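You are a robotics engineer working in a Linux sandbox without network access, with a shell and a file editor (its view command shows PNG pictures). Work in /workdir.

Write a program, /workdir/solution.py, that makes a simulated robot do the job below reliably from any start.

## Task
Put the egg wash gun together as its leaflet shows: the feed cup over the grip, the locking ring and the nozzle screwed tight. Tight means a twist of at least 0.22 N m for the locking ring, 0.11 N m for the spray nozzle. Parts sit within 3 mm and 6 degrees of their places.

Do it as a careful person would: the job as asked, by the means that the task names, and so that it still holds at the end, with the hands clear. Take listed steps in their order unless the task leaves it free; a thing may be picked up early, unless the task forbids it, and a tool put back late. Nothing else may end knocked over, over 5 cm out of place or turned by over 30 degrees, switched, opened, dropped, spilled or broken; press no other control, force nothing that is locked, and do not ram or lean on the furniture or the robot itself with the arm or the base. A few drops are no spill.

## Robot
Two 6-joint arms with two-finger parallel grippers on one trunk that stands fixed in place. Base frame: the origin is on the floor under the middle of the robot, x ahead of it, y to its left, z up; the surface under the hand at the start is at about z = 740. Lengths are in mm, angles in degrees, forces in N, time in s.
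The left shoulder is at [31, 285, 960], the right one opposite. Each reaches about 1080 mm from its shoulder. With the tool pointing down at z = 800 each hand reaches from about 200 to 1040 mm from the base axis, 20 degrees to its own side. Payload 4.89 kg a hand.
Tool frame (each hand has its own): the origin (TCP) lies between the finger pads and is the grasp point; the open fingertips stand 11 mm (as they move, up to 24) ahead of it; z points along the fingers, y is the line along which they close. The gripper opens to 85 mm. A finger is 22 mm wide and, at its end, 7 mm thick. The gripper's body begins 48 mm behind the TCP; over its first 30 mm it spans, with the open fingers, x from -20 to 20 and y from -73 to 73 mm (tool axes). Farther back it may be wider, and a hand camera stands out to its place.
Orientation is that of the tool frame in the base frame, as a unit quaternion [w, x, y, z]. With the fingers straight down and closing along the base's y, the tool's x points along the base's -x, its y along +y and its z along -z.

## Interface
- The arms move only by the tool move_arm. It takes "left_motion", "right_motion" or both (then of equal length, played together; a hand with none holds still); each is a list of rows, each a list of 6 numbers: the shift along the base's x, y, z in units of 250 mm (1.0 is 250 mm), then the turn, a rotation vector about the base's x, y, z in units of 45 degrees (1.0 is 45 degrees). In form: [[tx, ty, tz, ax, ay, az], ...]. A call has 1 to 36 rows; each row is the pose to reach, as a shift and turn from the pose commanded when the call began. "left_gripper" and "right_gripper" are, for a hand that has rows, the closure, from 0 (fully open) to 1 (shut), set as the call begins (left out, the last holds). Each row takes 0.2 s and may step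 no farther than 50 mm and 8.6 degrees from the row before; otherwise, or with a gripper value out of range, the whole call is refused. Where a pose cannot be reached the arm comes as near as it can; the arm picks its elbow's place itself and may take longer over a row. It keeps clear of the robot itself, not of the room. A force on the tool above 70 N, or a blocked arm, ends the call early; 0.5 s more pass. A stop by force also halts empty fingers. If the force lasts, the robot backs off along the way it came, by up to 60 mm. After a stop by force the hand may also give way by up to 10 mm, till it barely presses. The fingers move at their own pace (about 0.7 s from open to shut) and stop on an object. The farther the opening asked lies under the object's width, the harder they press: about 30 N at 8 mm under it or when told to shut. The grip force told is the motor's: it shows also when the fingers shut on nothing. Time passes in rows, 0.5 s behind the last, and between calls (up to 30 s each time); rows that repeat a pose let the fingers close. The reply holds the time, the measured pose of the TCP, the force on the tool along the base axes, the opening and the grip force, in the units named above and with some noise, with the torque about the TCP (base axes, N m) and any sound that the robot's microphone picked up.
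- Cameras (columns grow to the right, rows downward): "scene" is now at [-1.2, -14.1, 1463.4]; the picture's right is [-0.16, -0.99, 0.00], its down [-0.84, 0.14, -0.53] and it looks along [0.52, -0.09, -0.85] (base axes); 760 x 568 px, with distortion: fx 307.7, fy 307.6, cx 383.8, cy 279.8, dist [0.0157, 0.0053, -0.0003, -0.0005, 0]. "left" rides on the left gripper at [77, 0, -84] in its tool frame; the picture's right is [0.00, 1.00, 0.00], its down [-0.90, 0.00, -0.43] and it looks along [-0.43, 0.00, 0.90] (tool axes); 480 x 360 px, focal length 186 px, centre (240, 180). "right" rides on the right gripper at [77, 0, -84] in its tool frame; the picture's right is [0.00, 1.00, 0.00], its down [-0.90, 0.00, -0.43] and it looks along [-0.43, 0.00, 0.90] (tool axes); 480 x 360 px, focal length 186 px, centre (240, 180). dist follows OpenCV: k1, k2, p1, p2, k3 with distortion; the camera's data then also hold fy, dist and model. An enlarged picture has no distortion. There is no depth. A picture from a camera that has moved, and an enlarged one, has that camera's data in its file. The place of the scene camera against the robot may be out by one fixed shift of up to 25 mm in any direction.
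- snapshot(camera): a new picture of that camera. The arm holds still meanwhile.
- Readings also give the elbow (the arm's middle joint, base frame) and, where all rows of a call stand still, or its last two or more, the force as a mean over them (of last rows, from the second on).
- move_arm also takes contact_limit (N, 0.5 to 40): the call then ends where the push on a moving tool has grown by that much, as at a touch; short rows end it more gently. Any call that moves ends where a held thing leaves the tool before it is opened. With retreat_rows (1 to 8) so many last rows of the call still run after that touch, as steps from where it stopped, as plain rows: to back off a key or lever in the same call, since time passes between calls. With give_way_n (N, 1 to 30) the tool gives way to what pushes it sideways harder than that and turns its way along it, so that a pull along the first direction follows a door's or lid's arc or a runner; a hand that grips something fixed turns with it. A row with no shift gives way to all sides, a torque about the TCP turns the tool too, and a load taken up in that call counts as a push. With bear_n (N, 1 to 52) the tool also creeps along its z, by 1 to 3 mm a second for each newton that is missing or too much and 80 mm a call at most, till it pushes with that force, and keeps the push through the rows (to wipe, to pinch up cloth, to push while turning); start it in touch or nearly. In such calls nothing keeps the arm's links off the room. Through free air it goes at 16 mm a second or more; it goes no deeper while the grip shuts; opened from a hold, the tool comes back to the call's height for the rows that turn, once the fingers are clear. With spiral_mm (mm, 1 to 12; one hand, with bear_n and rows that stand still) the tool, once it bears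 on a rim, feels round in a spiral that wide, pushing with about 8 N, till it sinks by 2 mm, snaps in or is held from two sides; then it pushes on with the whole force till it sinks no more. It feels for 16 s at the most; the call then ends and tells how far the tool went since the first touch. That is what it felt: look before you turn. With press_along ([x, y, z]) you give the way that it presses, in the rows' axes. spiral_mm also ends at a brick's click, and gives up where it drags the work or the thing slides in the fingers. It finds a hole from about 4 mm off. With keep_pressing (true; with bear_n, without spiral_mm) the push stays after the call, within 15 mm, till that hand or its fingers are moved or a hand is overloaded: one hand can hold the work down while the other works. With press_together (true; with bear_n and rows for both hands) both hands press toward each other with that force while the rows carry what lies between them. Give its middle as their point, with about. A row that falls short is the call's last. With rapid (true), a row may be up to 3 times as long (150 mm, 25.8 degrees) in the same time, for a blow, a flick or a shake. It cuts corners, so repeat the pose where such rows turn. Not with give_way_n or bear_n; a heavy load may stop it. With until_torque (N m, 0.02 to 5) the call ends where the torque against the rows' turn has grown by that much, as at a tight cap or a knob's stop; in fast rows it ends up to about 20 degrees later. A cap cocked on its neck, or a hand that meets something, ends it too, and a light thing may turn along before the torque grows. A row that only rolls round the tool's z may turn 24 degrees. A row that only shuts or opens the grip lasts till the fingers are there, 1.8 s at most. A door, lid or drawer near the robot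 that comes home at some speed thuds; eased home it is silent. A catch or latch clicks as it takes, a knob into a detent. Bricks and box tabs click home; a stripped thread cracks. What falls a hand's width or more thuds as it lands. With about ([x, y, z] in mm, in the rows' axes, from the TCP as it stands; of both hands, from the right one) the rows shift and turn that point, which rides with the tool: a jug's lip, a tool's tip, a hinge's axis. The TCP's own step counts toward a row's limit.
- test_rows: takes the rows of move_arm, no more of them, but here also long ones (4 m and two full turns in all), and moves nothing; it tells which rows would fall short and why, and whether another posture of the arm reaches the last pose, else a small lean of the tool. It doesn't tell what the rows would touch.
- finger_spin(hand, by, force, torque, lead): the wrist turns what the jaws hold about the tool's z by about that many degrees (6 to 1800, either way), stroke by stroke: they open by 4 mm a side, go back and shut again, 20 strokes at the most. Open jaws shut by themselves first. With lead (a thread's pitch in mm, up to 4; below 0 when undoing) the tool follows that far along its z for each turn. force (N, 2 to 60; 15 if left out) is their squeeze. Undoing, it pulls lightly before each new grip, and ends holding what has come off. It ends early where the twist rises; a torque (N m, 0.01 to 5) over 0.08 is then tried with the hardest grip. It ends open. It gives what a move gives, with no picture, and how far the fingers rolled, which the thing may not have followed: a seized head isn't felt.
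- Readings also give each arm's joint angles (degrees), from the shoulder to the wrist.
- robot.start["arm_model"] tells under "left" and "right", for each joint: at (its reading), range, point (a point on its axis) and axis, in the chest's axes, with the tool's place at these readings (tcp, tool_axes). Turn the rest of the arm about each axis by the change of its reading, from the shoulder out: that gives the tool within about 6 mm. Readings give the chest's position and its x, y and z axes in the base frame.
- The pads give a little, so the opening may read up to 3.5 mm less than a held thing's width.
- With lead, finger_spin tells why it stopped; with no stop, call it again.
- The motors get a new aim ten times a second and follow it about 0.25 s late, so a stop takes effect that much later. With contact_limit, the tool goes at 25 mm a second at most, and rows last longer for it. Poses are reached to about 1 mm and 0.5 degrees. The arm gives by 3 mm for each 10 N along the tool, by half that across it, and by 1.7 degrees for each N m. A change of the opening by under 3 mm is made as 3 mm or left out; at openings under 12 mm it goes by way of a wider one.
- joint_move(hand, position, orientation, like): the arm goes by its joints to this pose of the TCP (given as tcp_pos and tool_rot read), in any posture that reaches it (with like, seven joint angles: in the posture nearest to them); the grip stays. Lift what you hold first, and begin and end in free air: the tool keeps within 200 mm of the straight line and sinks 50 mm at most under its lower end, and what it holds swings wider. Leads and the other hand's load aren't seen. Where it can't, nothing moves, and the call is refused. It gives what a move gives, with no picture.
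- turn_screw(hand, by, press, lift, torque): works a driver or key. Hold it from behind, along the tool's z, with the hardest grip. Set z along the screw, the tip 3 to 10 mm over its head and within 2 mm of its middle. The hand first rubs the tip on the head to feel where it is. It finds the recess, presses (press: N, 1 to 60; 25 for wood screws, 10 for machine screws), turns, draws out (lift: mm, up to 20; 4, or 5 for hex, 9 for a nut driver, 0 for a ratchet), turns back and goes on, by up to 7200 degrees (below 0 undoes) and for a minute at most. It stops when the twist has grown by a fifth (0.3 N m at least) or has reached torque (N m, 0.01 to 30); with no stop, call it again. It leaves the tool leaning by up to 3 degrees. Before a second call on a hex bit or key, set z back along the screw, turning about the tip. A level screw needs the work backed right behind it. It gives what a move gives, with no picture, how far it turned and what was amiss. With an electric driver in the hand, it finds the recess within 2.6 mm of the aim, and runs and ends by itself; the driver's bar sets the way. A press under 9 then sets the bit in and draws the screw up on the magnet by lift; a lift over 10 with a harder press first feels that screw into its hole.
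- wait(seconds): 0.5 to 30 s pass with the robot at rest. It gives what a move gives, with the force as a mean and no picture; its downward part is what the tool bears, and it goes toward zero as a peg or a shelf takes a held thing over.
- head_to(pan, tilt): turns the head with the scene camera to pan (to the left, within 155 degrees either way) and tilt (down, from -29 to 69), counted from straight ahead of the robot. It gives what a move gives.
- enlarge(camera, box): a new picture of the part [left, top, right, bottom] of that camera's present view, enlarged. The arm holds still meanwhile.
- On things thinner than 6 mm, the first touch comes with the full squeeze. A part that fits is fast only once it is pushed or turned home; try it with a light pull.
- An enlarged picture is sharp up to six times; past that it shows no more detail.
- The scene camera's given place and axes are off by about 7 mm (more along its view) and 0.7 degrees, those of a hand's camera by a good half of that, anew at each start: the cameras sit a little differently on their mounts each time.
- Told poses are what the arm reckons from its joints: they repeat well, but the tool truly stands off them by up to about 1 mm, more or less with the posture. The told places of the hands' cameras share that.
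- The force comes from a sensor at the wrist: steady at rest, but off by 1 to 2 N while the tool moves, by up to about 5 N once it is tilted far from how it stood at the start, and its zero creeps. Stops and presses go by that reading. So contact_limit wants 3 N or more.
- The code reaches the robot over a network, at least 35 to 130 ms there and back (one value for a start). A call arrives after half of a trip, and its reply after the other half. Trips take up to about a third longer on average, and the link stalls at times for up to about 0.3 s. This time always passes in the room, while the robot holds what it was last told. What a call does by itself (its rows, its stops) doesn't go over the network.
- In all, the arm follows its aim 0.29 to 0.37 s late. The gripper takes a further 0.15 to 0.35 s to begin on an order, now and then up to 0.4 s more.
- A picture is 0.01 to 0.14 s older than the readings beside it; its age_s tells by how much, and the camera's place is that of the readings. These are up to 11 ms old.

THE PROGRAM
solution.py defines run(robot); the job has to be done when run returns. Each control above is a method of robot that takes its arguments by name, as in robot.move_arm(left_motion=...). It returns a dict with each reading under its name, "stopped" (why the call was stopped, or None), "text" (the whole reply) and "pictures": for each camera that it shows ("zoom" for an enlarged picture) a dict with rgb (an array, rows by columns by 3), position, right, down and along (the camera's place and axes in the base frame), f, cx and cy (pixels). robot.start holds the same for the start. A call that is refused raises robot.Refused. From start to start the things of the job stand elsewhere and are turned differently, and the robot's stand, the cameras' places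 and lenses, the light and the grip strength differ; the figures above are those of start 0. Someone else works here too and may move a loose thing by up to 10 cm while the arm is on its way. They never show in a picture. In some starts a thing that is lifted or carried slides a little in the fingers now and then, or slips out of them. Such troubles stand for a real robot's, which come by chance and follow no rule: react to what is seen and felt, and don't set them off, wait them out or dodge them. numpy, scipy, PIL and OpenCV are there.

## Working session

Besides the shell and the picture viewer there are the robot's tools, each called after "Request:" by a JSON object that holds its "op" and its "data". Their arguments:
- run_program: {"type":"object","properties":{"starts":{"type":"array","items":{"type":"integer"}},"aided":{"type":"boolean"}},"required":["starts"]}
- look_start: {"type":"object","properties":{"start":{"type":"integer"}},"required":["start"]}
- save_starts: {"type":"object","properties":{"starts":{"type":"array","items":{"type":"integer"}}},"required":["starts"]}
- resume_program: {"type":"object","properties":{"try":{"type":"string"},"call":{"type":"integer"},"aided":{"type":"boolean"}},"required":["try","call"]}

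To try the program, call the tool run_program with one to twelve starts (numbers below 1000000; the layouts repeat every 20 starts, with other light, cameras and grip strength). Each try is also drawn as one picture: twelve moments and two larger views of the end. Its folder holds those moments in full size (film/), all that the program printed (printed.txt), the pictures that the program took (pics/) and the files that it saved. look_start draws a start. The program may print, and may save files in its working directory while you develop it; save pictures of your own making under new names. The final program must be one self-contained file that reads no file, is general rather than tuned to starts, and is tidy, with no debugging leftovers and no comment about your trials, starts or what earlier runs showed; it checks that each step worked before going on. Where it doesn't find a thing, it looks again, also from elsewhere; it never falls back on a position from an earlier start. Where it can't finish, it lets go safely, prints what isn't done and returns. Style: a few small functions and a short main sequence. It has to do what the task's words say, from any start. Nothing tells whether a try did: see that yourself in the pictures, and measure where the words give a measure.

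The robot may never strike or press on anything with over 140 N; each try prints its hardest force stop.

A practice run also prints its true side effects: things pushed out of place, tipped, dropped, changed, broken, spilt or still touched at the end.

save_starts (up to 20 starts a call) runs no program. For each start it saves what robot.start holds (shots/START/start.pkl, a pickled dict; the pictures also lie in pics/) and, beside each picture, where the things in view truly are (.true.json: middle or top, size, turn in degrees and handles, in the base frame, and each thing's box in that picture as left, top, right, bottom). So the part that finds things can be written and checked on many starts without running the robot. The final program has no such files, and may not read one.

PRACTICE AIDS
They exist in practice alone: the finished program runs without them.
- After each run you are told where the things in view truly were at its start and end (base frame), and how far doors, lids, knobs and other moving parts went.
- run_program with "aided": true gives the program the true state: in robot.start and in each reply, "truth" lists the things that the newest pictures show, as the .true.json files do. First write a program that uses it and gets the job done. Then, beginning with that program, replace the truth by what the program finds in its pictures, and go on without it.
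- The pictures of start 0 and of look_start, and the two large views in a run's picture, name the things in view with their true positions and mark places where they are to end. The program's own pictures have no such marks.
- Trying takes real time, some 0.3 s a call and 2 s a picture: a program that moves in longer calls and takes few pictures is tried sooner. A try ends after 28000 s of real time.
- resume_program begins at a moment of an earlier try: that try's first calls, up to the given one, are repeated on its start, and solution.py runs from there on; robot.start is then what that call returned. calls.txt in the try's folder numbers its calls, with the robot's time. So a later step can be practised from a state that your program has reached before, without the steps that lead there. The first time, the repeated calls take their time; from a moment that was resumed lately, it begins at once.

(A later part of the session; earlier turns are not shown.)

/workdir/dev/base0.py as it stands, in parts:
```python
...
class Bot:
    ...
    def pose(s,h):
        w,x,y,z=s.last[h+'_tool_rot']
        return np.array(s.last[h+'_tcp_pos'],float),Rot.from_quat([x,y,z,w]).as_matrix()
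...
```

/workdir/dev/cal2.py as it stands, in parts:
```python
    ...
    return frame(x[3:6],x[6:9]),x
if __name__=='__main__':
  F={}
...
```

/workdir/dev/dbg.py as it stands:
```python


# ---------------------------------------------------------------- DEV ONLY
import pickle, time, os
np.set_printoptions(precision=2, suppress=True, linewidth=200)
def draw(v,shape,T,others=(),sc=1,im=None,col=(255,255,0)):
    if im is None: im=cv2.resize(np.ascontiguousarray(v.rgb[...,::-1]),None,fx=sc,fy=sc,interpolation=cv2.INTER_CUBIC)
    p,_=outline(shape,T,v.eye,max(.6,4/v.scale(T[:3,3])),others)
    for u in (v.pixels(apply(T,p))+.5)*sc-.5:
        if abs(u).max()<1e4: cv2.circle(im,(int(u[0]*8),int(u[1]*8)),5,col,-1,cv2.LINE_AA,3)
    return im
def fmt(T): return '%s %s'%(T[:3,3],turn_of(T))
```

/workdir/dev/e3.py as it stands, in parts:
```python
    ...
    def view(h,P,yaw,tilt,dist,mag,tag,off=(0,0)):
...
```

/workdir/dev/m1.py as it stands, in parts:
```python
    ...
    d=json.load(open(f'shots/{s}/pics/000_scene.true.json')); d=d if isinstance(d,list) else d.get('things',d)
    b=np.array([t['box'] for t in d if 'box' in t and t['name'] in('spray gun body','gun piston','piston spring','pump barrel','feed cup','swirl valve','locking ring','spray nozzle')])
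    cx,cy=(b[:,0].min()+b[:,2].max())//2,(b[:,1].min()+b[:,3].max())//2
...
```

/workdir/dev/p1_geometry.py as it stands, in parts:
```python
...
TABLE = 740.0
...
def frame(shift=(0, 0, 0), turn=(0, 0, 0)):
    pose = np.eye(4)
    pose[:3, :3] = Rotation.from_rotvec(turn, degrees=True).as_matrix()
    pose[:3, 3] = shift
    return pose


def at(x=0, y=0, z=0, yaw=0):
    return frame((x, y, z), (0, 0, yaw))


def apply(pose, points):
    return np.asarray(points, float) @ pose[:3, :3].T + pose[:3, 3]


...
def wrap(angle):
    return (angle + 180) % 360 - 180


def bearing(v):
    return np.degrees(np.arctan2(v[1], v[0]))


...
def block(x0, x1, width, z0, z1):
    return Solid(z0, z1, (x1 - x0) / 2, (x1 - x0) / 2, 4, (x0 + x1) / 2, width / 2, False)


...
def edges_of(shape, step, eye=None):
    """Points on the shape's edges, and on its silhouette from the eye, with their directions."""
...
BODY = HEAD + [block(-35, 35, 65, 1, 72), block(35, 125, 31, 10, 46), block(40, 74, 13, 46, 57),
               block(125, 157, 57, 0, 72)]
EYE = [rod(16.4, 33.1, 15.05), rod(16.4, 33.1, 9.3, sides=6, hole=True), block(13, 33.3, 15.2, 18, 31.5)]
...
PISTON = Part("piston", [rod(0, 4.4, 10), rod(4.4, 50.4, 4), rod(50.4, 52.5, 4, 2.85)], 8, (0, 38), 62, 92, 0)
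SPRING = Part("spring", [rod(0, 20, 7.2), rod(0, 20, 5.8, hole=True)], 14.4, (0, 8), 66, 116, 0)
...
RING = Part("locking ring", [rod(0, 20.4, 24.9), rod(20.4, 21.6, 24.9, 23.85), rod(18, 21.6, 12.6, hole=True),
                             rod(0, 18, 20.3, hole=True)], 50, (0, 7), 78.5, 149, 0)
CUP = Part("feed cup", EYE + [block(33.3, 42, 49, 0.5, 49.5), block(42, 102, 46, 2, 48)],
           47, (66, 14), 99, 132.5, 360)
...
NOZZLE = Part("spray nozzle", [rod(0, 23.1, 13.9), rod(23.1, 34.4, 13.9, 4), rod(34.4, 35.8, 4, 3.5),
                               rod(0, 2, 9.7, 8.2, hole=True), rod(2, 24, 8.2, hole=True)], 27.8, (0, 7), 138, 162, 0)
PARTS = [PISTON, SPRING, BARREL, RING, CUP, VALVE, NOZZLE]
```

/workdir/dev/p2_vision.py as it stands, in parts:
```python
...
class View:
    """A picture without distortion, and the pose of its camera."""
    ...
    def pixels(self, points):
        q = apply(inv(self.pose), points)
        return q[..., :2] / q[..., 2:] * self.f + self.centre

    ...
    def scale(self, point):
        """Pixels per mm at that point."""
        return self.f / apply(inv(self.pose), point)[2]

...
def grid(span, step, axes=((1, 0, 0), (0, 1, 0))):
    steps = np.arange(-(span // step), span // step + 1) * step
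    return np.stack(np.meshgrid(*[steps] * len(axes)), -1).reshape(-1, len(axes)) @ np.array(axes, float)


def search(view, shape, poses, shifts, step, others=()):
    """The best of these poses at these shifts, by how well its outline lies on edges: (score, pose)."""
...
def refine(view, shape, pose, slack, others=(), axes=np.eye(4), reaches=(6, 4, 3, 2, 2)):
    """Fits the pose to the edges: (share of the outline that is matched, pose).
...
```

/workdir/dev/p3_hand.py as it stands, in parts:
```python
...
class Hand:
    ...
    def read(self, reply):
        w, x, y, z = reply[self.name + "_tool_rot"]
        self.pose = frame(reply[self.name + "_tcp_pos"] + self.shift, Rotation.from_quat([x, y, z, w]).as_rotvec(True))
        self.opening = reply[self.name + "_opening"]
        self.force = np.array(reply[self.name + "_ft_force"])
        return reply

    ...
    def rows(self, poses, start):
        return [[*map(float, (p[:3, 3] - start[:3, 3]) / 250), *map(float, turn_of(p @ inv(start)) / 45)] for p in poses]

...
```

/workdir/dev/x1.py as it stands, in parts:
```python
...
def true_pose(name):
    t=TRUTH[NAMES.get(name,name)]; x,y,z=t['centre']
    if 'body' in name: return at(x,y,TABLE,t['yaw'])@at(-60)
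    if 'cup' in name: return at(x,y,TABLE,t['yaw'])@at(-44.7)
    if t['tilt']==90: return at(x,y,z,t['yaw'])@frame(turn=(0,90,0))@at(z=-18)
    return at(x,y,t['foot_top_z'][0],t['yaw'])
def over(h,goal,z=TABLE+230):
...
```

View /workdir/pics/m1.png

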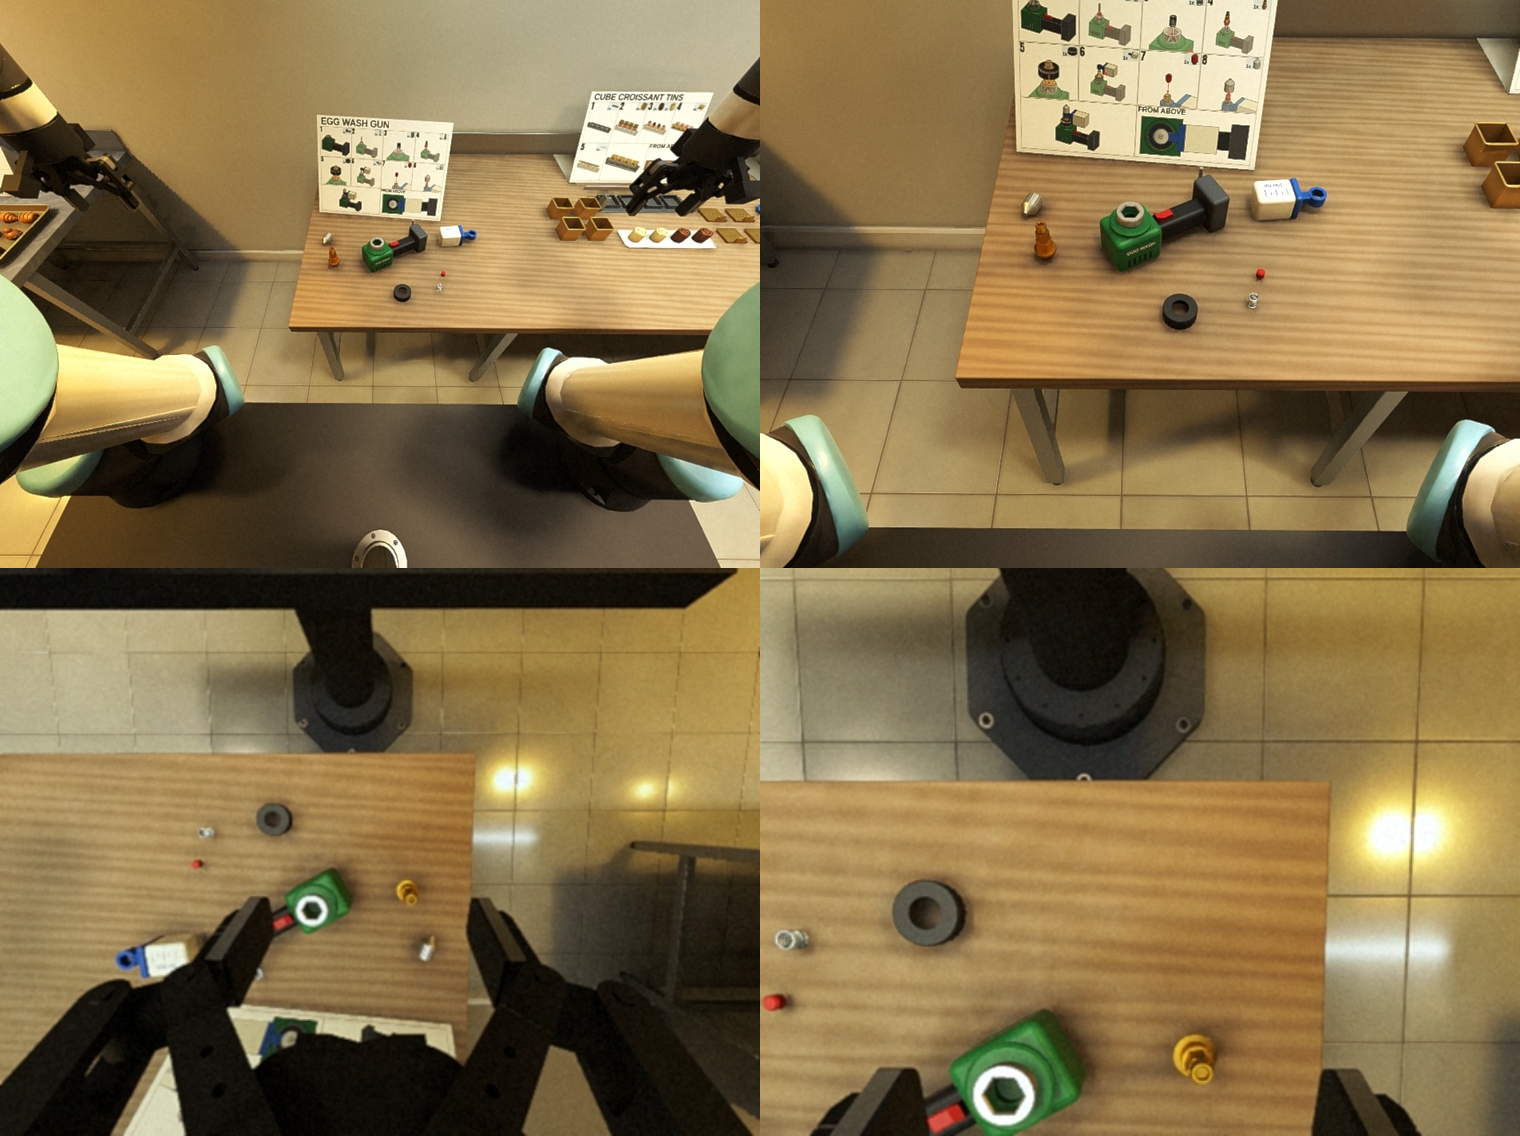

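```bash
cd /workdir && cat > dev/d0.py <<'E'
import sys,glob,pickle,json
exec(open('/workdir/dev/p1_geometry.py').read()); exec(open('/workdir/dev/p2_vision.py').read()); exec(open('/workdir/dev/dbg.py').read())
D={int(f.split('start')[1].split('/')[0]):pickle.load(open(f,'rb')) for f in glob.glob('/workdir/runs/01[23]_start*/data.pkl')}
def truth(s):
    T={}
    for k,(p,t) in D[s].items():
        for x in t:
            if x['name']!='leaflet' or abs(x['centre'][1])<400: T[x['name']]=x
    return T
E
cat > dev/d1.py <<'E'
exec(open('/workdir/dev/d0.py').read())
ims=[]
for s in sorted(D):
    p=D[s]['work'][0]; rgb=cv2.GaussianBlur(p['rgb'].astype(np.float32),(0,0),.8); l=np.log(rgb+10)
    F=np.dstack([l[...,0]-l[...,1],l[...,1]-l[...,2],l.mean(2)])
    v=View(p); T=truth(s)
    g=v.pixels(np.array(T['spray gun body']['centre'])).astype(int)
    w=np.median(F[g[1]-60:g[1]+80,g[0]-100:g[0]+100].reshape(-1,3),0)
    def col(t):
        b=t['box']; return None
    print(s,w,np.median(F[440:520,250:500].reshape(-1,3),0))
    im=np.clip(128+(F-w)*(500,300,100),0,255).astype(np.uint8)
    ims.append(np.hstack([im[100:440,130:630,0],im[100:440,130:630,1]]))
cv2.imwrite('pics/m1.png',np.vstack([np.hstack([ims[i],ims[j]]) for i,j in ((0,1),(6,13),(16,18))]))
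E
python3 dev/d1.py
```

```text
0 [0.3  0.39 4.67] [0.22 0.42 4.46]
1 [0.23 0.42 4.95] [0.22 0.46 4.91]
2 [0.22 0.42 4.85] [0.16 0.44 4.9 ]
3 [0.2  0.33 4.9 ] [0.16 0.35 4.73]
4 [0.26 0.34 4.63] [0.17 0.34 4.61]
5 [0.2  0.36 4.88] [0.12 0.27 4.95]
6 [0.21 0.38 4.63] [0.25 0.46 4.82]
7 [0.21 0.37 4.82] [0.2  0.43 4.73]
8 [0.26 0.45 4.72] [0.16 0.4  4.87]
9 [0.25 0.4  4.76] [0.18 0.42 4.66]
10 [0.21 0.39 4.56] [0.23 0.46 4.78]
11 [0.21 0.46 4.66] [0.11 0.36 4.55]
12 [0.21 0.33 4.81] [0.13 0.28 4.88]
13 [0.24 0.37 4.53] [0.18 0.41 4.41]
14 [0.23 0.44 4.87] [0.24 0.48 4.55]
15 [0.21 0.4  4.78] [0.12 0.34 5.15]
16 [0.24 0.36 4.65] [0.24 0.36 4.71]
17 [0.26 0.42 4.62] [0.14 0.35 4.93]
18 [0.2  0.41 4.97] [0.17 0.36 4.59]
19 [0.25 0.45 4.6 ] [0.15 0.4  4.74]
```

View /workdir/pics/m1.png

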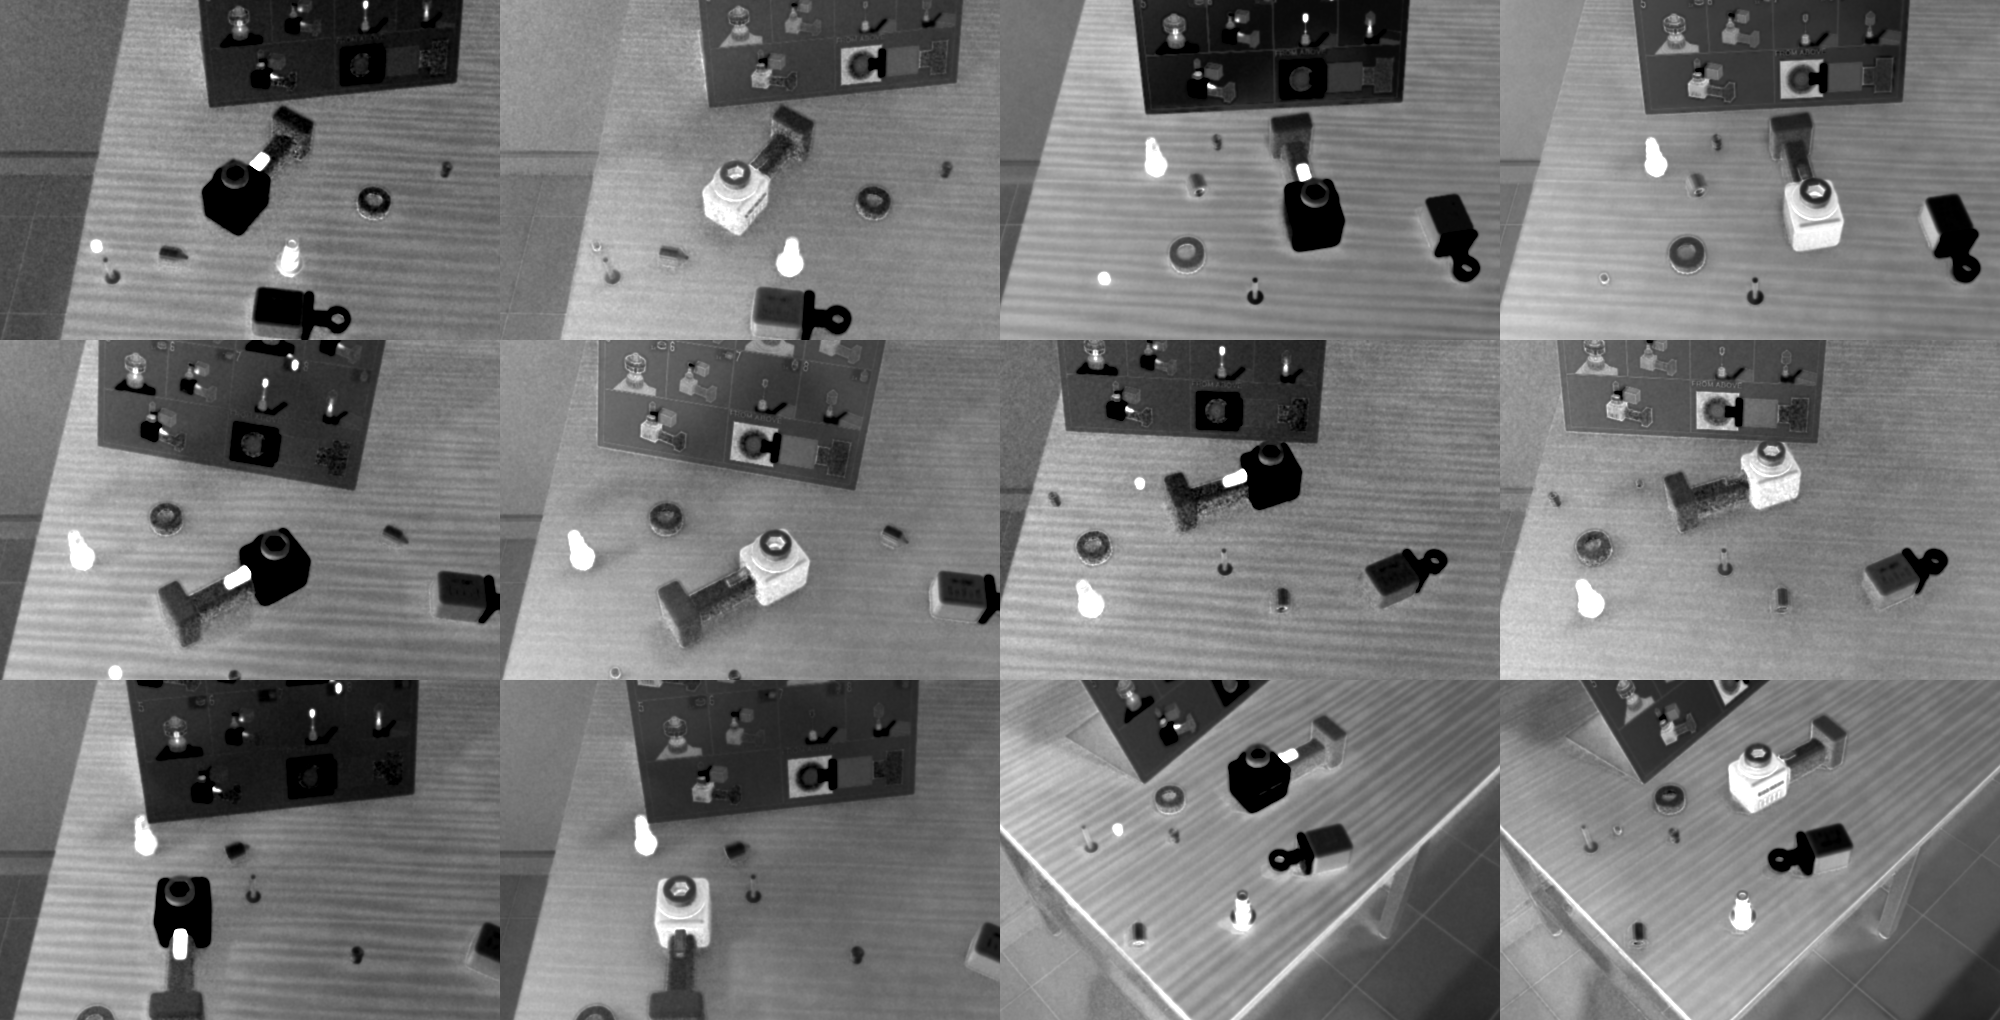

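```bash
cd /workdir && cat > dev/d1.py <<'E'
exec(open('/workdir/dev/d0.py').read())
ims=[]; rows={}
def tones(v,scale):
    l=np.log(cv2.GaussianBlur(v.rgb.astype(np.float32),(0,0),.7*scale+.3)+10)
    F=np.dstack([l[...,0]-l[...,1],l[...,1]-l[...,2],l.mean(2)/3-1.4])
    q=np.clip(F*200+60,0,255).astype(np.uint8)
    k=int(50*scale)*2+1
    return F-(cv2.medianBlur(q,k)-59.5).astype(np.float32)/200
for s in sorted(D):
    p,tr=D[s]['work']; v=View(p); T=truth(s)
    d=tones(v,.7)
    g=v.pixels(np.array(T['spray gun body']['centre'])).astype(int)
    x=d[g[1]-60:g[1]+100,g[0]-100:g[0]+100].reshape(-1,3); x=x[norm(x,axis=1)<.1]
    C=np.cov(x.T); W=np.linalg.cholesky(inv(C)); m=norm(d@W,axis=2)
    if s<6: print(s,np.sqrt(np.diag(C))*100,np.linalg.eigh(C)[1][:,-1],np.sqrt(np.linalg.eigh(C)[0])*100)
    for t in tr:
        if 'box' in t and t['name']!='leaflet':
            b=t['box']; dd=d[b[1]:b[3],b[0]:b[2]].reshape(-1,3); mm=m[b[1]:b[3],b[0]:b[2]].ravel()
            if len(mm): rows.setdefault(t['name'],[]).append(np.r_[np.median(dd[mm>np.percentile(mm,80)],0),np.percentile(mm,80)])
    ims.append(np.clip(m*20,0,255).astype(np.uint8)[100:440,130:630])
for k,r in rows.items(): print(k,np.min(r,0),np.median(r,0),np.max(r,0))
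cv2.imwrite('pics/m1.png',np.vstack([np.hstack(ims[i*4:i*4+4]) for i in range(3)]))
E
python3 dev/d1.py
```

```text
0 [1.95 2.43 2.42] [ 0.58  0.42 -0.7 ] [1.41 2.5  2.71]
1 [1.95 2.07 2.48] [-0.58 -0.32  0.75] [1.12 2.03 2.98]
2 [1.84 2.42 2.57] [ 0.52  0.35 -0.78] [1.19 2.41 2.94]
3 [1.99 2.12 2.45] [-0.55 -0.47  0.69] [1.1  1.75 3.19]
4 [1.85 2.42 2.77] [-0.18  0.45  0.88] [1.25 2.52 3.01]
5 [2.16 2.29 2.64] [-0.55 -0.44  0.71] [1.42 2.05 3.27]
```

View /workdir/pics/m1.png

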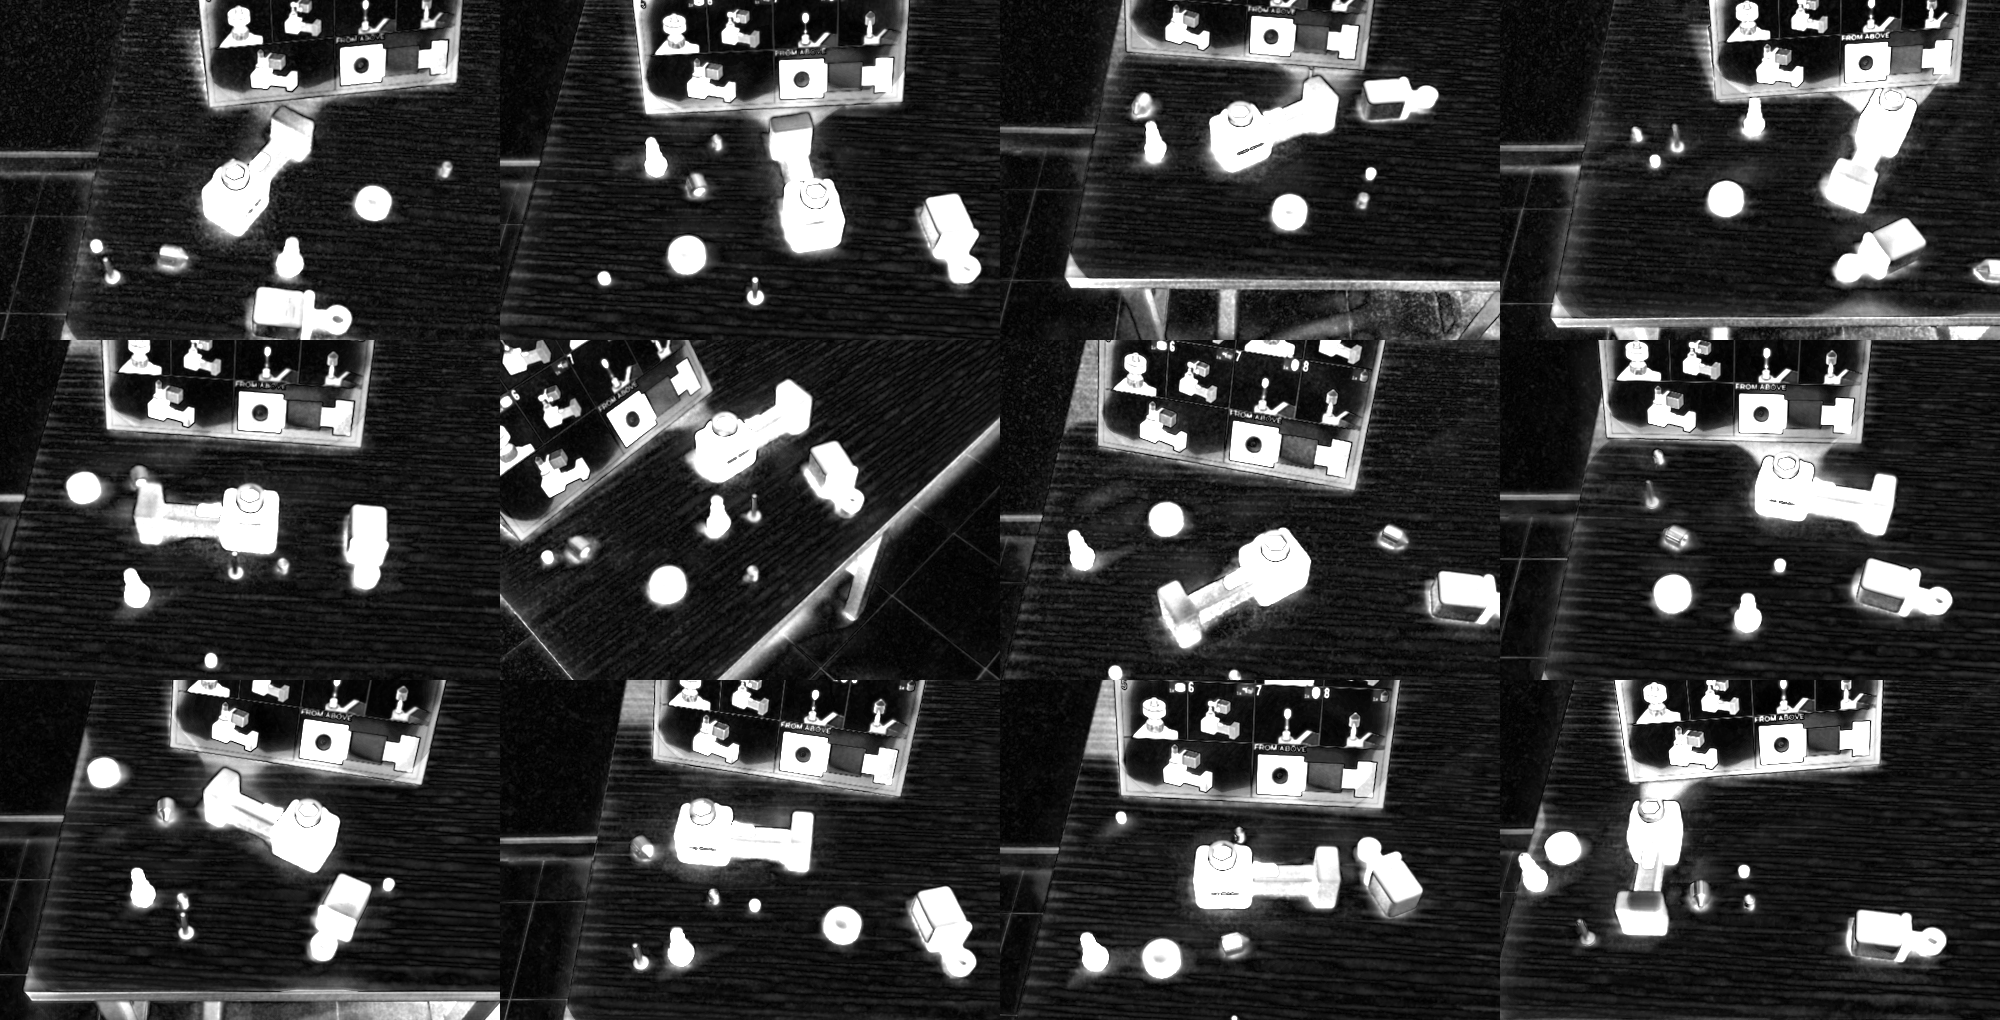

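```bash
cd /workdir && cat > dev/d1.py <<'E'
exec(open('/workdir/dev/d0.py').read())
def silhouette(view, shape, pose, margin=0):
    mask=np.zeros(view.rgb.shape[:2],np.uint8)
    for s in shape:
        if not s.hole:
            uv=view.pixels(apply(pose,edges_of([s],6)[0]))
            cv2.fillConvexPoly(mask,cv2.convexHull((uv*8).round().astype(np.int32)),1,shift=3)
    return mask
def tones(v,scale):
    l=np.log(cv2.GaussianBlur(v.rgb.astype(np.float32),(0,0),.7*scale+.3)+10)
    F=np.dstack([l[...,0]-l[...,1],l[...,1]-l[...,2],l.mean(2)/3-1.4])
    q=np.clip(F*200+60,0,255).astype(np.uint8)
    k=int(70*scale)*2+1
    return F-(cv2.medianBlur(q,k)-59.5).astype(np.float32)/200
NAMES=dict(zip([p.name for p in PARTS],['gun piston','piston spring','pump barrel','locking ring','feed cup','swirl valve','spray nozzle']))
def true_pose(T,name):
    t=T[NAMES.get(name,name)]; x,y,z=t['centre']
    if 'body' in name: return at(x,y,TABLE,t['yaw'])@at(-60)
    if 'cup' in name: return at(x,y,TABLE,t['yaw'])@at(-44.7)
    if t['tilt']==90: return at(x,y,z,t['yaw'])@frame(turn=(0,90,0))@at(z=-18)
    return at(x,y,t['foot_top_z'][0],t['yaw'])
if __name__=='__main__':
  rows={}; SH={}
  for s in sorted(D):
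    T=truth(s); g=true_pose(T,'spray gun body')
    p,tr=D[s]['work']; v=View(p)
    sc,P=search(v,BODY,[g],grid(60,2),2); q,P=refine(v,BODY,P,(5,5,0,0,0,3)); sh=(g-P)[:3,3]; SH[s]=sh
    print(s,round(sc,2),round(q,2),sh,'%.1f'%wrap(bearing(P[:2,0])-bearing(g[:2,0])),end=' | ' if s%2==0 else '\n')
    v=View(p,shift=sh); d=tones(v,.7)
    for name,shape,P in [(p.name,EYE if p is CUP else p.shape,true_pose(T,p.name)) for p in PARTS]+[('white',CUP.shape[-1:],true_pose(T,'feed cup')),('green',BODY[6:7],g),('grip',BODY[7:8]+BODY[9:],g)]:
        sc,Q=search(v,shape,[P],grid(14,1),1.2) if name not in('white','green','grip') else (0,P)
        m=silhouette(v,shape,Q)>0; x=d[m]; n=norm(x,axis=1)
        rows.setdefault(name,[]).append(np.r_[np.median(x[n>=np.percentile(n,40)],0),sc,norm((Q-P)[:3,3])])
  for k,r in rows.items(): print(k,np.percentile(r,5,0),np.median(r,0),np.percentile(r,95,0))
  pickle.dump(SH,open('dev/SH.pkl','wb'))
E
python3 dev/d1.py
```

```text
0 0.41 0.69 [-14.19  10.43   0.  ] -1.1 | 1 0.44 0.68 [ 1.   24.79  0.  ] -0.2
2 0.42 0.68 [-15.2  -0.5   0. ] -1.4 | 3 0.44 0.68 [ -3.49 -10.23   0.  ] -0.5
4 0.37 0.59 [-15.74   1.11   0.  ] 0.7 | 5 0.42 0.69 [-17.95 -15.73   0.  ] -0.9
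6 0.39 0.58 [ 11.77 -10.52   0.  ] -0.6 | 7 0.42 0.68 [ -4.88 -10.36   0.  ] -0.4
8 0.37 0.59 [-21.25  13.42   0.  ] 0.9 | 9 0.41 0.65 [-15.42  10.02   0.  ] 0.2
10 0.39 0.69 [-6.02  7.75  0.  ] -1.6 | 11 0.4 0.65 [-21.96   6.1    0.  ] 0.2
12 0.38 0.57 [-20.73   6.9    0.  ] -0.5 | 13 0.37 0.71 [-16.53   7.26   0.  ] -1.4
14 0.45 0.65 [10.32  7.6   0.  ] 0.2 | 15 0.37 0.61 [-9.29 -0.81  0.  ] 0.6
16 0.37 0.52 [5.73 1.95 0.  ] -0.4 | 17 0.4 0.67 [-10.83   4.39   0.  ] 0.3
18 0.42 0.65 [-17.46  -2.75   0.  ] -1.9 | 19 0.35 0.56 [-29.22  -5.34   0.  ] 0.9
piston [-0.2  -0.34 -0.07  0.32  1.  ] [-0.13 -0.23  0.03  0.47  3.86] [-0.09 -0.15  0.16  0.63  9.57]
spring [-0.18 -0.3   0.    0.23  1.  ] [-0.15 -0.23  0.03  0.3   4.12] [-0.04 -0.19  0.08  0.39 11.59]
pump barrel [ 0.32  0.86 -0.29  0.33  1.  ] [ 0.36  0.93 -0.27  0.37  4.18] [ 0.4   1.02 -0.23  0.41 10.06]
locking ring [-0.19 -0.31 -0.44  0.55  0.  ] [-0.16 -0.27 -0.32  0.6   4.06] [-0.08 -0.21 -0.26  0.63 10.2 ]
feed cup [-0.71 -0.92 -0.16  0.4   1.39] [-0.66 -0.84 -0.11  0.48  5.05] [-0.48 -0.77 -0.08  0.53  9.36]
swirl valve [ 0.89 -0.12 -0.23  0.48  2.  ] [ 1.04 -0.06 -0.2   0.51  4.74] [ 1.08 -0.01 -0.15  0.55  7.28]
spray nozzle [-0.2  -0.26 -0.06  0.25  1.  ] [-0.13 -0.18  0.02  0.32  5.19] [-0.11 -0.13  0.13  0.38 10.25]
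white [-0.3  -0.43  0.08  0.    0.  ] [-0.21 -0.34  0.18  0.    0.  ] [-0.17 -0.26  0.23  0.    0.  ]
green [-0.94  0.28 -0.25  0.    0.  ] [-0.87  0.33 -0.19  0.    0.  ] [-0.78  0.38 -0.16  0.    0.  ]
grip [-0.15 -0.22 -0.38  0.    0.  ] [-0.08 -0.12 -0.32  0.    0.  ] [-0.02 -0.07 -0.24  0.    0.  ]
```

```bash
cd /workdir && cat > dev/d2.py <<'E'
__name__='x'
exec(open('/workdir/dev/d1.py').read())
SH=pickle.load(open('/workdir/dev/SH.pkl','rb'))
STEEL=(-.13,-.2,0)
TONE={'piston':STEEL,'spring':STEEL,'spray nozzle':STEEL,'pump barrel':(.3,.7,-.2),'locking ring':(-.14,-.24,-.28),'feed cup':(-.55,-.7,-.1),'swirl valve':(.8,-.05,-.16)}
LEAFLET=[block(-210,210,2,0,297)]
def leaflet_pose(t): return at(*t['centre'][:2],TABLE,t['yaw'])@at(y=-96)@frame(turn=(-27,0,0))
def likeness(d,tone):
    along=d@np.float32(tone)/norm(tone)
    return (np.clip(along/norm(tone),0,1)*np.clip((along/(norm(d,axis=2)+1e-6)-.6)/.3,0,1)).astype(np.float32)
def on_plane(v,uv,z):
    ray=v.pose[:3,:3]@np.r_[(uv-v.centre)/v.f,1]; return v.eye+ray*(z-v.eye[2])/ray[2]
def rests(shape,lying=True):
    p=edges_of([s for s in shape if not s.hole],3)[0]
    t=min(range(80,106),key=lambda t:np.ptp([apply(frame(turn=(0,t,0)),p)[:,2].min(),apply(frame(turn=(0,t,0)),p.mean(0))[2]]))
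    side=frame(turn=(0,t,0)); side=at(z=-apply(side,p)[:,2].min())@side
    return [at()]+[at(yaw=a)@side for a in range(0,360,20)]
def match(v,like,shape,pose,band=7):
    pts=[v.pixels(apply(pose,edges_of([s],6)[0])) for s in shape if not s.hole]
    k=int(band*v.scale(pose[:3,3]))+1
    lo=np.vstack(pts).min(0).astype(int)-k; size=np.vstack(pts).max(0).astype(int)+k+1-lo
    mask=np.zeros(size[::-1],np.uint8)
    for uv in pts: cv2.fillConvexPoly(mask,cv2.convexHull(((uv-lo)*8).round().astype(np.int32)),1,shift=3)
    mask=mask.astype(np.float32); kern=(2*mask-cv2.dilate(mask,cv2.getStructuringElement(cv2.MORPH_ELLIPSE,(2*k+1,)*2)))
    r=int(size.max()*.4)
    patch=cv2.getRectSubPix(like,tuple(int(x) for x in size+2*r),tuple(lo+(size-1)/2))
    sc=cv2.matchTemplate(patch,kern,cv2.TM_CCORR)/mask.sum()
    nc=cv2.matchTemplate(patch,cv2.GaussianBlur(mask,(0,0),1),cv2.TM_CCOEFF_NORMED)
    tot=np.sqrt(np.maximum(sc,0))*nc
    _,best,_,loc=cv2.minMaxLoc(tot)
    o=pose[:3,3]; q=on_plane(v,v.pixels(o)+np.array(loc)-r,o[2])
    return best,frame(q-o)@pose,sc[loc[::-1]],nc[loc[::-1]]
def peaks(v,like,size,z,n=6):
    s=size*.7/3.5; b=cv2.GaussianBlur(like,(0,0),s)-cv2.GaussianBlur(like,(0,0),2.5*s)
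    ys,xs=np.nonzero((b==cv2.dilate(b,np.ones((int(4*s)|1,)*2)))&(b>.05)); out=[]
    for i in np.argsort(-b[ys,xs]):
        p=on_plane(v,np.array([xs[i],ys[i]]),z)
        if 200<p[0]<900 and abs(p[1])<450: out.append(p)
    return out[:n]
import time
for s in sorted(D):
    T=truth(s); g=true_pose(T,'spray gun body'); v=View(D[s]['work'][0],shift=SH[s]); d=tones(v,.7); t0=time.time()
    hide=silhouette(v,BODY,g)
    if 'leaflet' in T: hide|=silhouette(v,LEAFLET,leaflet_pose(T['leaflet']))
    for p in (CUP,RING): hide|=silhouette(v,p.shape,true_pose(T,p.name))
    d[cv2.dilate(hide,np.ones((13,13)))>0]=0
    like=likeness(d,STEEL); line=''
    for c in peaks(v,like,16,TABLE+14,8):
        near=[p.name[-6:] for p in PARTS if norm(T[NAMES[p.name]]['centre'][:2]-c[:2])<25]
        res=[]
        for part in (PISTON,SPRING,NOZZLE):
            mid=edges_of(part.shape,3)[0].mean(0)
            R=rests(part.shape); R=R[1:] if part is NOZZLE else R[:1]
            b=max((match(v,like,part.shape,at(*(c-apply(r,mid))[:2],TABLE)@r) for r in R),key=lambda x:x[0])
            e=search(v,part.shape,[b[1]],grid(3,1),1.2)[0]
            res.append('%2.0f/%2.0f'%(b[0]*100,e*100))
        if near or max(float(r[:2]) for r in res)>25: line+=' %s[%s]'%(near[0] if near else '(%d,%d)'%tuple(c[:2]),' '.join(res))
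    print(s,line)
E
python3 dev/d2.py
```

```text
0  piston[56/45 55/23 29/21] spring[41/15 72/22 32/ 9] nozzle[29/15 33/25 54/19] nozzle[29/15 31/25 54/19] (291,-448)[13/21 20/23 55/18] (298,-419)[13/21  7/18 55/14] (241,-305)[30/20 36/27 26/14]
1  nozzle[47/18 70/27 39/24] piston[58/56 41/34 37/18] spring[34/14 58/21 29/14] (244,180)[27/21 43/26 12/ 8] (294,418)[13/17  9/16 63/21] (292,-427)[ 6/11 13/16 49/16] piston[53/56 19/10 38/18] (258,387)[-0/12 -0/ 8 65/21]
2  nozzle[32/12 53/27 61/26] spring[37/16 67/28 29/ 9] (843,-69)[48/35 28/29 53/21] (335,118)[30/21 41/24 26/13] (811,161)[12/ 9 16/ 7 38/13] (331,-340)[21/21 19/23 42/13] (287,-443)[10/21 13/18 33/24] (862,-216)[36/26 29/21 26/17]
3  nozzle[44/14 51/19 48/16] spring[36/16 63/30 25/ 7] (297,-440)[12/22 19/24 58/19] (293,-325)[35/19 33/23 40/12] piston[26/32 31/15 19/14] (303,-410)[ 9/20 15/22 58/21] (544,424)[11/ 6 12/ 9 41/ 7] (256,397)[21/15  0/23 39/12]
4  spring[41/18 69/33 34/10] piston[39/45 39/25 35/15] nozzle[35/12 53/19 26/13] (239,172)[38/21 56/33 20/12] (300,-427)[10/21 -0/ 7 51/14] (221,386)[23/16  0/15 42/16] (250,410)[21/14  0/24 36/16] (218,-146)[30/ 5 33/ 8 32/ 7]
5  nozzle[41/15 61/25 43/26] spring[43/12 72/34 27/12] piston[42/56 41/26 27/15] (210,-360)[30/18 27/16 27/12] (287,-430)[25/17 17/19 53/16] (290,446)[14/17 15/20 47/18] (291,411)[13/17 -0/13 46/18]
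6  spring[55/21 78/48 28/18] nozzle[19/17 26/26 51/19] piston[65/64 37/40 41/17] (238,408)[27/13  0/21 44/17] (292,-419)[10/21 12/17 54/20] piston[63/64 18/39 42/16] (213,388)[19/15  0/18 37/14] barrel[25/11 30/12 30/ 8]
7  nozzle[33/13 43/16 30/26] piston[32/36 38/19 27/ 9] spring[34/14 59/30 23/ 8] (283,-436)[14/22 20/22 55/20] (290,-408)[12/21 16/17 55/15] (528,426)[18/ 6 12/ 8 43/ 7] (207,380)[12/14  0/12 44/16] (238,-372)[18/22  0/16 38/16]
8  nozzle[40/18 57/25 55/27] spring[42/18 66/32 33/25] piston[44/53 51/29 28/ 8] (281,153)[29/15 46/26 22/ 9] (287,-427)[15/21 14/19 56/17] (284,420)[10/10 12/17 45/17] (280,182)[24/ 9 -0/14 44/11] (252,-404)[ 0/18  0/12 57/22]
9  piston[55/50 55/27 28/18] nozzle[39/19 50/28 45/25] spring[39/19 68/30 26/11] (242,112)[16/19 28/21 23/20] (306,-427)[ 7/11 11/18 56/14] (245,-312)[30/23 37/30 26/12] (224,367)[22/16  0/15 44/16] (265,384)[18/16 -0/11 37/18]
10  piston[64/63 42/38 38/13] nozzle[31/18 37/35 65/30] nozzle[29/18 33/34 65/29] spring[26/11 41/22 14/10] (282,-448)[13/20 19/23 54/18] (289,-419)[12/19 13/16 55/19] (502,449)[21/ 6 10/ 8 41/ 7] (250,405)[22/14  0/23 45/12]
11  spring[41/19 69/33 31/10] piston[48/40 48/21 26/ 8] nozzle[48/32 48/29 49/21] (294,-444)[ 7/ 9  9/15 53/16] (299,406)[14/10 18/19 48/21] (301,-416)[ 4/11 11/17 52/14] (222,-139)[24/ 8 33/13 26/ 8] (203,-359)[27/10 -0/ 8 48/10]
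12  nozzle[50/18 63/30 46/11] spring[52/22 74/33 30/13] piston[36/39 41/17 26/10] (283,152)[39/17 54/26 25/11] (286,-446)[ 7/12  9/22 53/23] (294,-417)[ 6/14 14/20 52/22] (284,-289)[31/18 23/21 42/10] (258,-390)[ 0/17  0/16 53/22]
13  nozzle[55/27 72/41 42/16] spring[41/14 72/29 28/15] piston[48/53 43/29 29/13] (245,175)[35/21 50/30 17/12] (292,-441)[13/23 20/21 54/17] (298,-414)[ 9/23  5/15 54/15] (255,395)[20/16  0/26 41/17] (235,379)[21/21  0/20 38/13]
14  nozzle[46/16 72/33 39/13] piston[48/44 52/19 24/21] spring[34/14 64/25 36/10] (291,-446)[16/19 21/23 55/14] (246,144)[18/19 34/26 17/20] (297,-417)[16/19 10/16 54/14] (521,447)[19/ 6 18/ 8 43/ 7] (255,400)[ 9/14  0/23 44/11]
15  nozzle[38/24 71/27 35/15] piston[52/58 43/33 29/26] spring[35/15 57/23 21/ 9] (279,446)[15/18 19/21 54/17] (286,423)[16/18 -0/ 5 53/17] (281,-419)[10/11 15/20 46/22] (329,145)[26/18 25/17 30/12] (243,-395)[10/17  0/11 41/21]
16  spring[50/17 73/38 32/11] (397,-388)[29/12 41/28 25/10] (348,-415)[21/15 36/20 36/19] piston[41/48 41/24 29/10] nozzle[26/17 43/24 66/26] nozzle[25/18 41/24 66/26] (245,408)[22/13  7/14 39/12] (298,-434)[14/10 15/13 52/15]
17  piston[55/43 49/22 29/20] spring[39/16 68/28 34/10] (844,-43)[48/35 31/29 51/15] nozzle[31/14 51/14 30/29] (336,-228)[14/10 14/20 58/15] (299,-416)[14/21 21/22 42/23] (336,201)[24/10 29/16 37/20] (299,417)[14/19 -0/ 4 53/21]
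18  nozzle[60/27 73/45 44/14] spring[32/15 58/27 28/19] piston[37/38 38/17 24/11] (461,287)[22/13 36/21 32/14] (206,-373)[28/15 26/14 28/12] (213,-429)[29/12 23/11 26/ 9] (569,391)[43/15 31/15 18/11] (689,174)[ 0/18  0/15 45/24]
19  nozzle[50/17 59/32 48/22] piston[50/48 49/22 29/ 9] spring[38/17 62/22 38/13] (285,-226)[24/10 18/19 52/ 9] (282,199)[28/11 33/15 32/14] (293,424)[10/10 13/17 51/17] (299,-425)[10/22  5/19 55/18] (219,386)[11/19  0/17 37/14]
```

```bash
cd /workdir && python3 - <<'E'
s=open('dev/d2.py').read()
s=s.replace("like=likeness(d,STEEL); line=''","like=likeness(d,STEEL); line=''; odd=np.clip((norm(d,axis=2)-.04)/.12,0,1).astype(np.float32)")
s=s.replace("match(v,like,part.shape","match(v,odd,part.shape").replace("200<p[0]<900 and abs(p[1])<450","200<p[0]<900 and abs(p[1])<min(450,p[0]+50)").replace(">25: line",">45: line")
open('dev/d2.py','w').write(s)
E
python3 dev/d2.py
```

```text
0  piston[63/46 39/23 43/18] spring[52/18 73/27 50/ 8] nozzle[ 6/16 -0/10 53/22] nozzle[ 8/18 -0/11 53/28] (520,429)[ 0/ 7  0/ 8 57/ 7] piston[59/46  6/38 42/14]
1  nozzle[34/26 23/26 64/25] piston[69/56 28/35 52/24] spring[47/14 69/23 44/10] piston[64/56 10/10 52/24]
2  nozzle[ 5/12 -0/12 54/21] spring[39/16 78/28 42/10]
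3  nozzle[21/15  0/14 70/28] spring[45/17 64/30 44/12] piston[49/32 28/15 46/13] (544,424)[ 0/ 9  0/ 8 55/ 8]
4  spring[49/18 41/33 56/15] piston[29/19 15/21 53/15] nozzle[24/13 31/19 34/15]
5  nozzle[16/19  9/20 51/23] spring[50/17 58/34 46/15] piston[63/56 44/26 43/17] (566,-19)[54/55 18/20 43/28] (453,221)[19/21  0/19 54/27]
6  spring[65/26 68/47 40/ 8] nozzle[19/21  3/25 54/29] piston[74/66 30/40 54/14] piston[73/64 16/40 56/14] barrel[-0/17  0/17 42/20]
7  nozzle[15/17 -0/ 9 70/31] piston[52/36 35/23 53/19] spring[36/16 56/30 42/19] (528,426)[-0/ 8  0/ 8 59/ 7]
8  nozzle[-0/ 6 -0/11 44/21] spring[44/23 54/31 43/17] piston[57/54 40/29 43/19]
9  piston[73/51 41/28 53/26] nozzle[14/13 16/21 47/29] spring[53/21 67/30 36/10] (511,425)[ 0/ 9  0/ 8 52/ 9] piston[72/50  8/18 54/26]
10  piston[78/62 35/40 55/21] nozzle[22/20  0/12 64/22] nozzle[19/20 -0/13 64/22] spring[21/10 41/22 14/17] (502,449)[-0/ 7  0/ 8 56/ 7] piston[77/62 22/39 57/22]
11  spring[49/20 62/32 42/11] piston[68/41 43/25 41/18] nozzle[15/23 22/31 53/19]
12  nozzle[11/19  0/13 58/23] spring[56/25 55/33 45/18] piston[64/38 49/17 42/22]
13  nozzle[12/28  0/12 67/26] spring[39/17 63/30 34/16] piston[65/52 36/30 50/23]
14  nozzle[36/16 62/33 45/16] piston[58/44 41/25 41/23] spring[45/15 74/25 42/13] (521,447)[ 0/ 8  0/ 8 58/ 7]
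15  nozzle[ 7/18  0/19 55/23] piston[67/57 34/35 53/23] spring[18/11 26/ 9 66/18] piston[67/57 13/19 52/23]
16  spring[55/18 54/38 54/11] piston[62/49 37/29 49/22] nozzle[18/19 -0/ 8 69/27] nozzle[20/19 -0/10 69/27] (504,445)[ 0/ 9  0/ 8 52/ 8] (512,-2)[59/48 16/14 50/21]
17  piston[76/43 50/22 46/21] spring[43/18 65/28 46/10] nozzle[12/14 14/15 60/16] (442,255)[75/44 21/17 46/21]
18  nozzle[13/20  0/11 54/33] spring[50/18 67/28 49/12] piston[57/38 39/19 47/10]
19  nozzle[12/23 12/15 54/19] piston[66/47 44/22 43/10] spring[27/18 63/22 44/11] (880,-72)[40/19 46/23 32/11] (482,138)[64/48 15/19 42/23]
```

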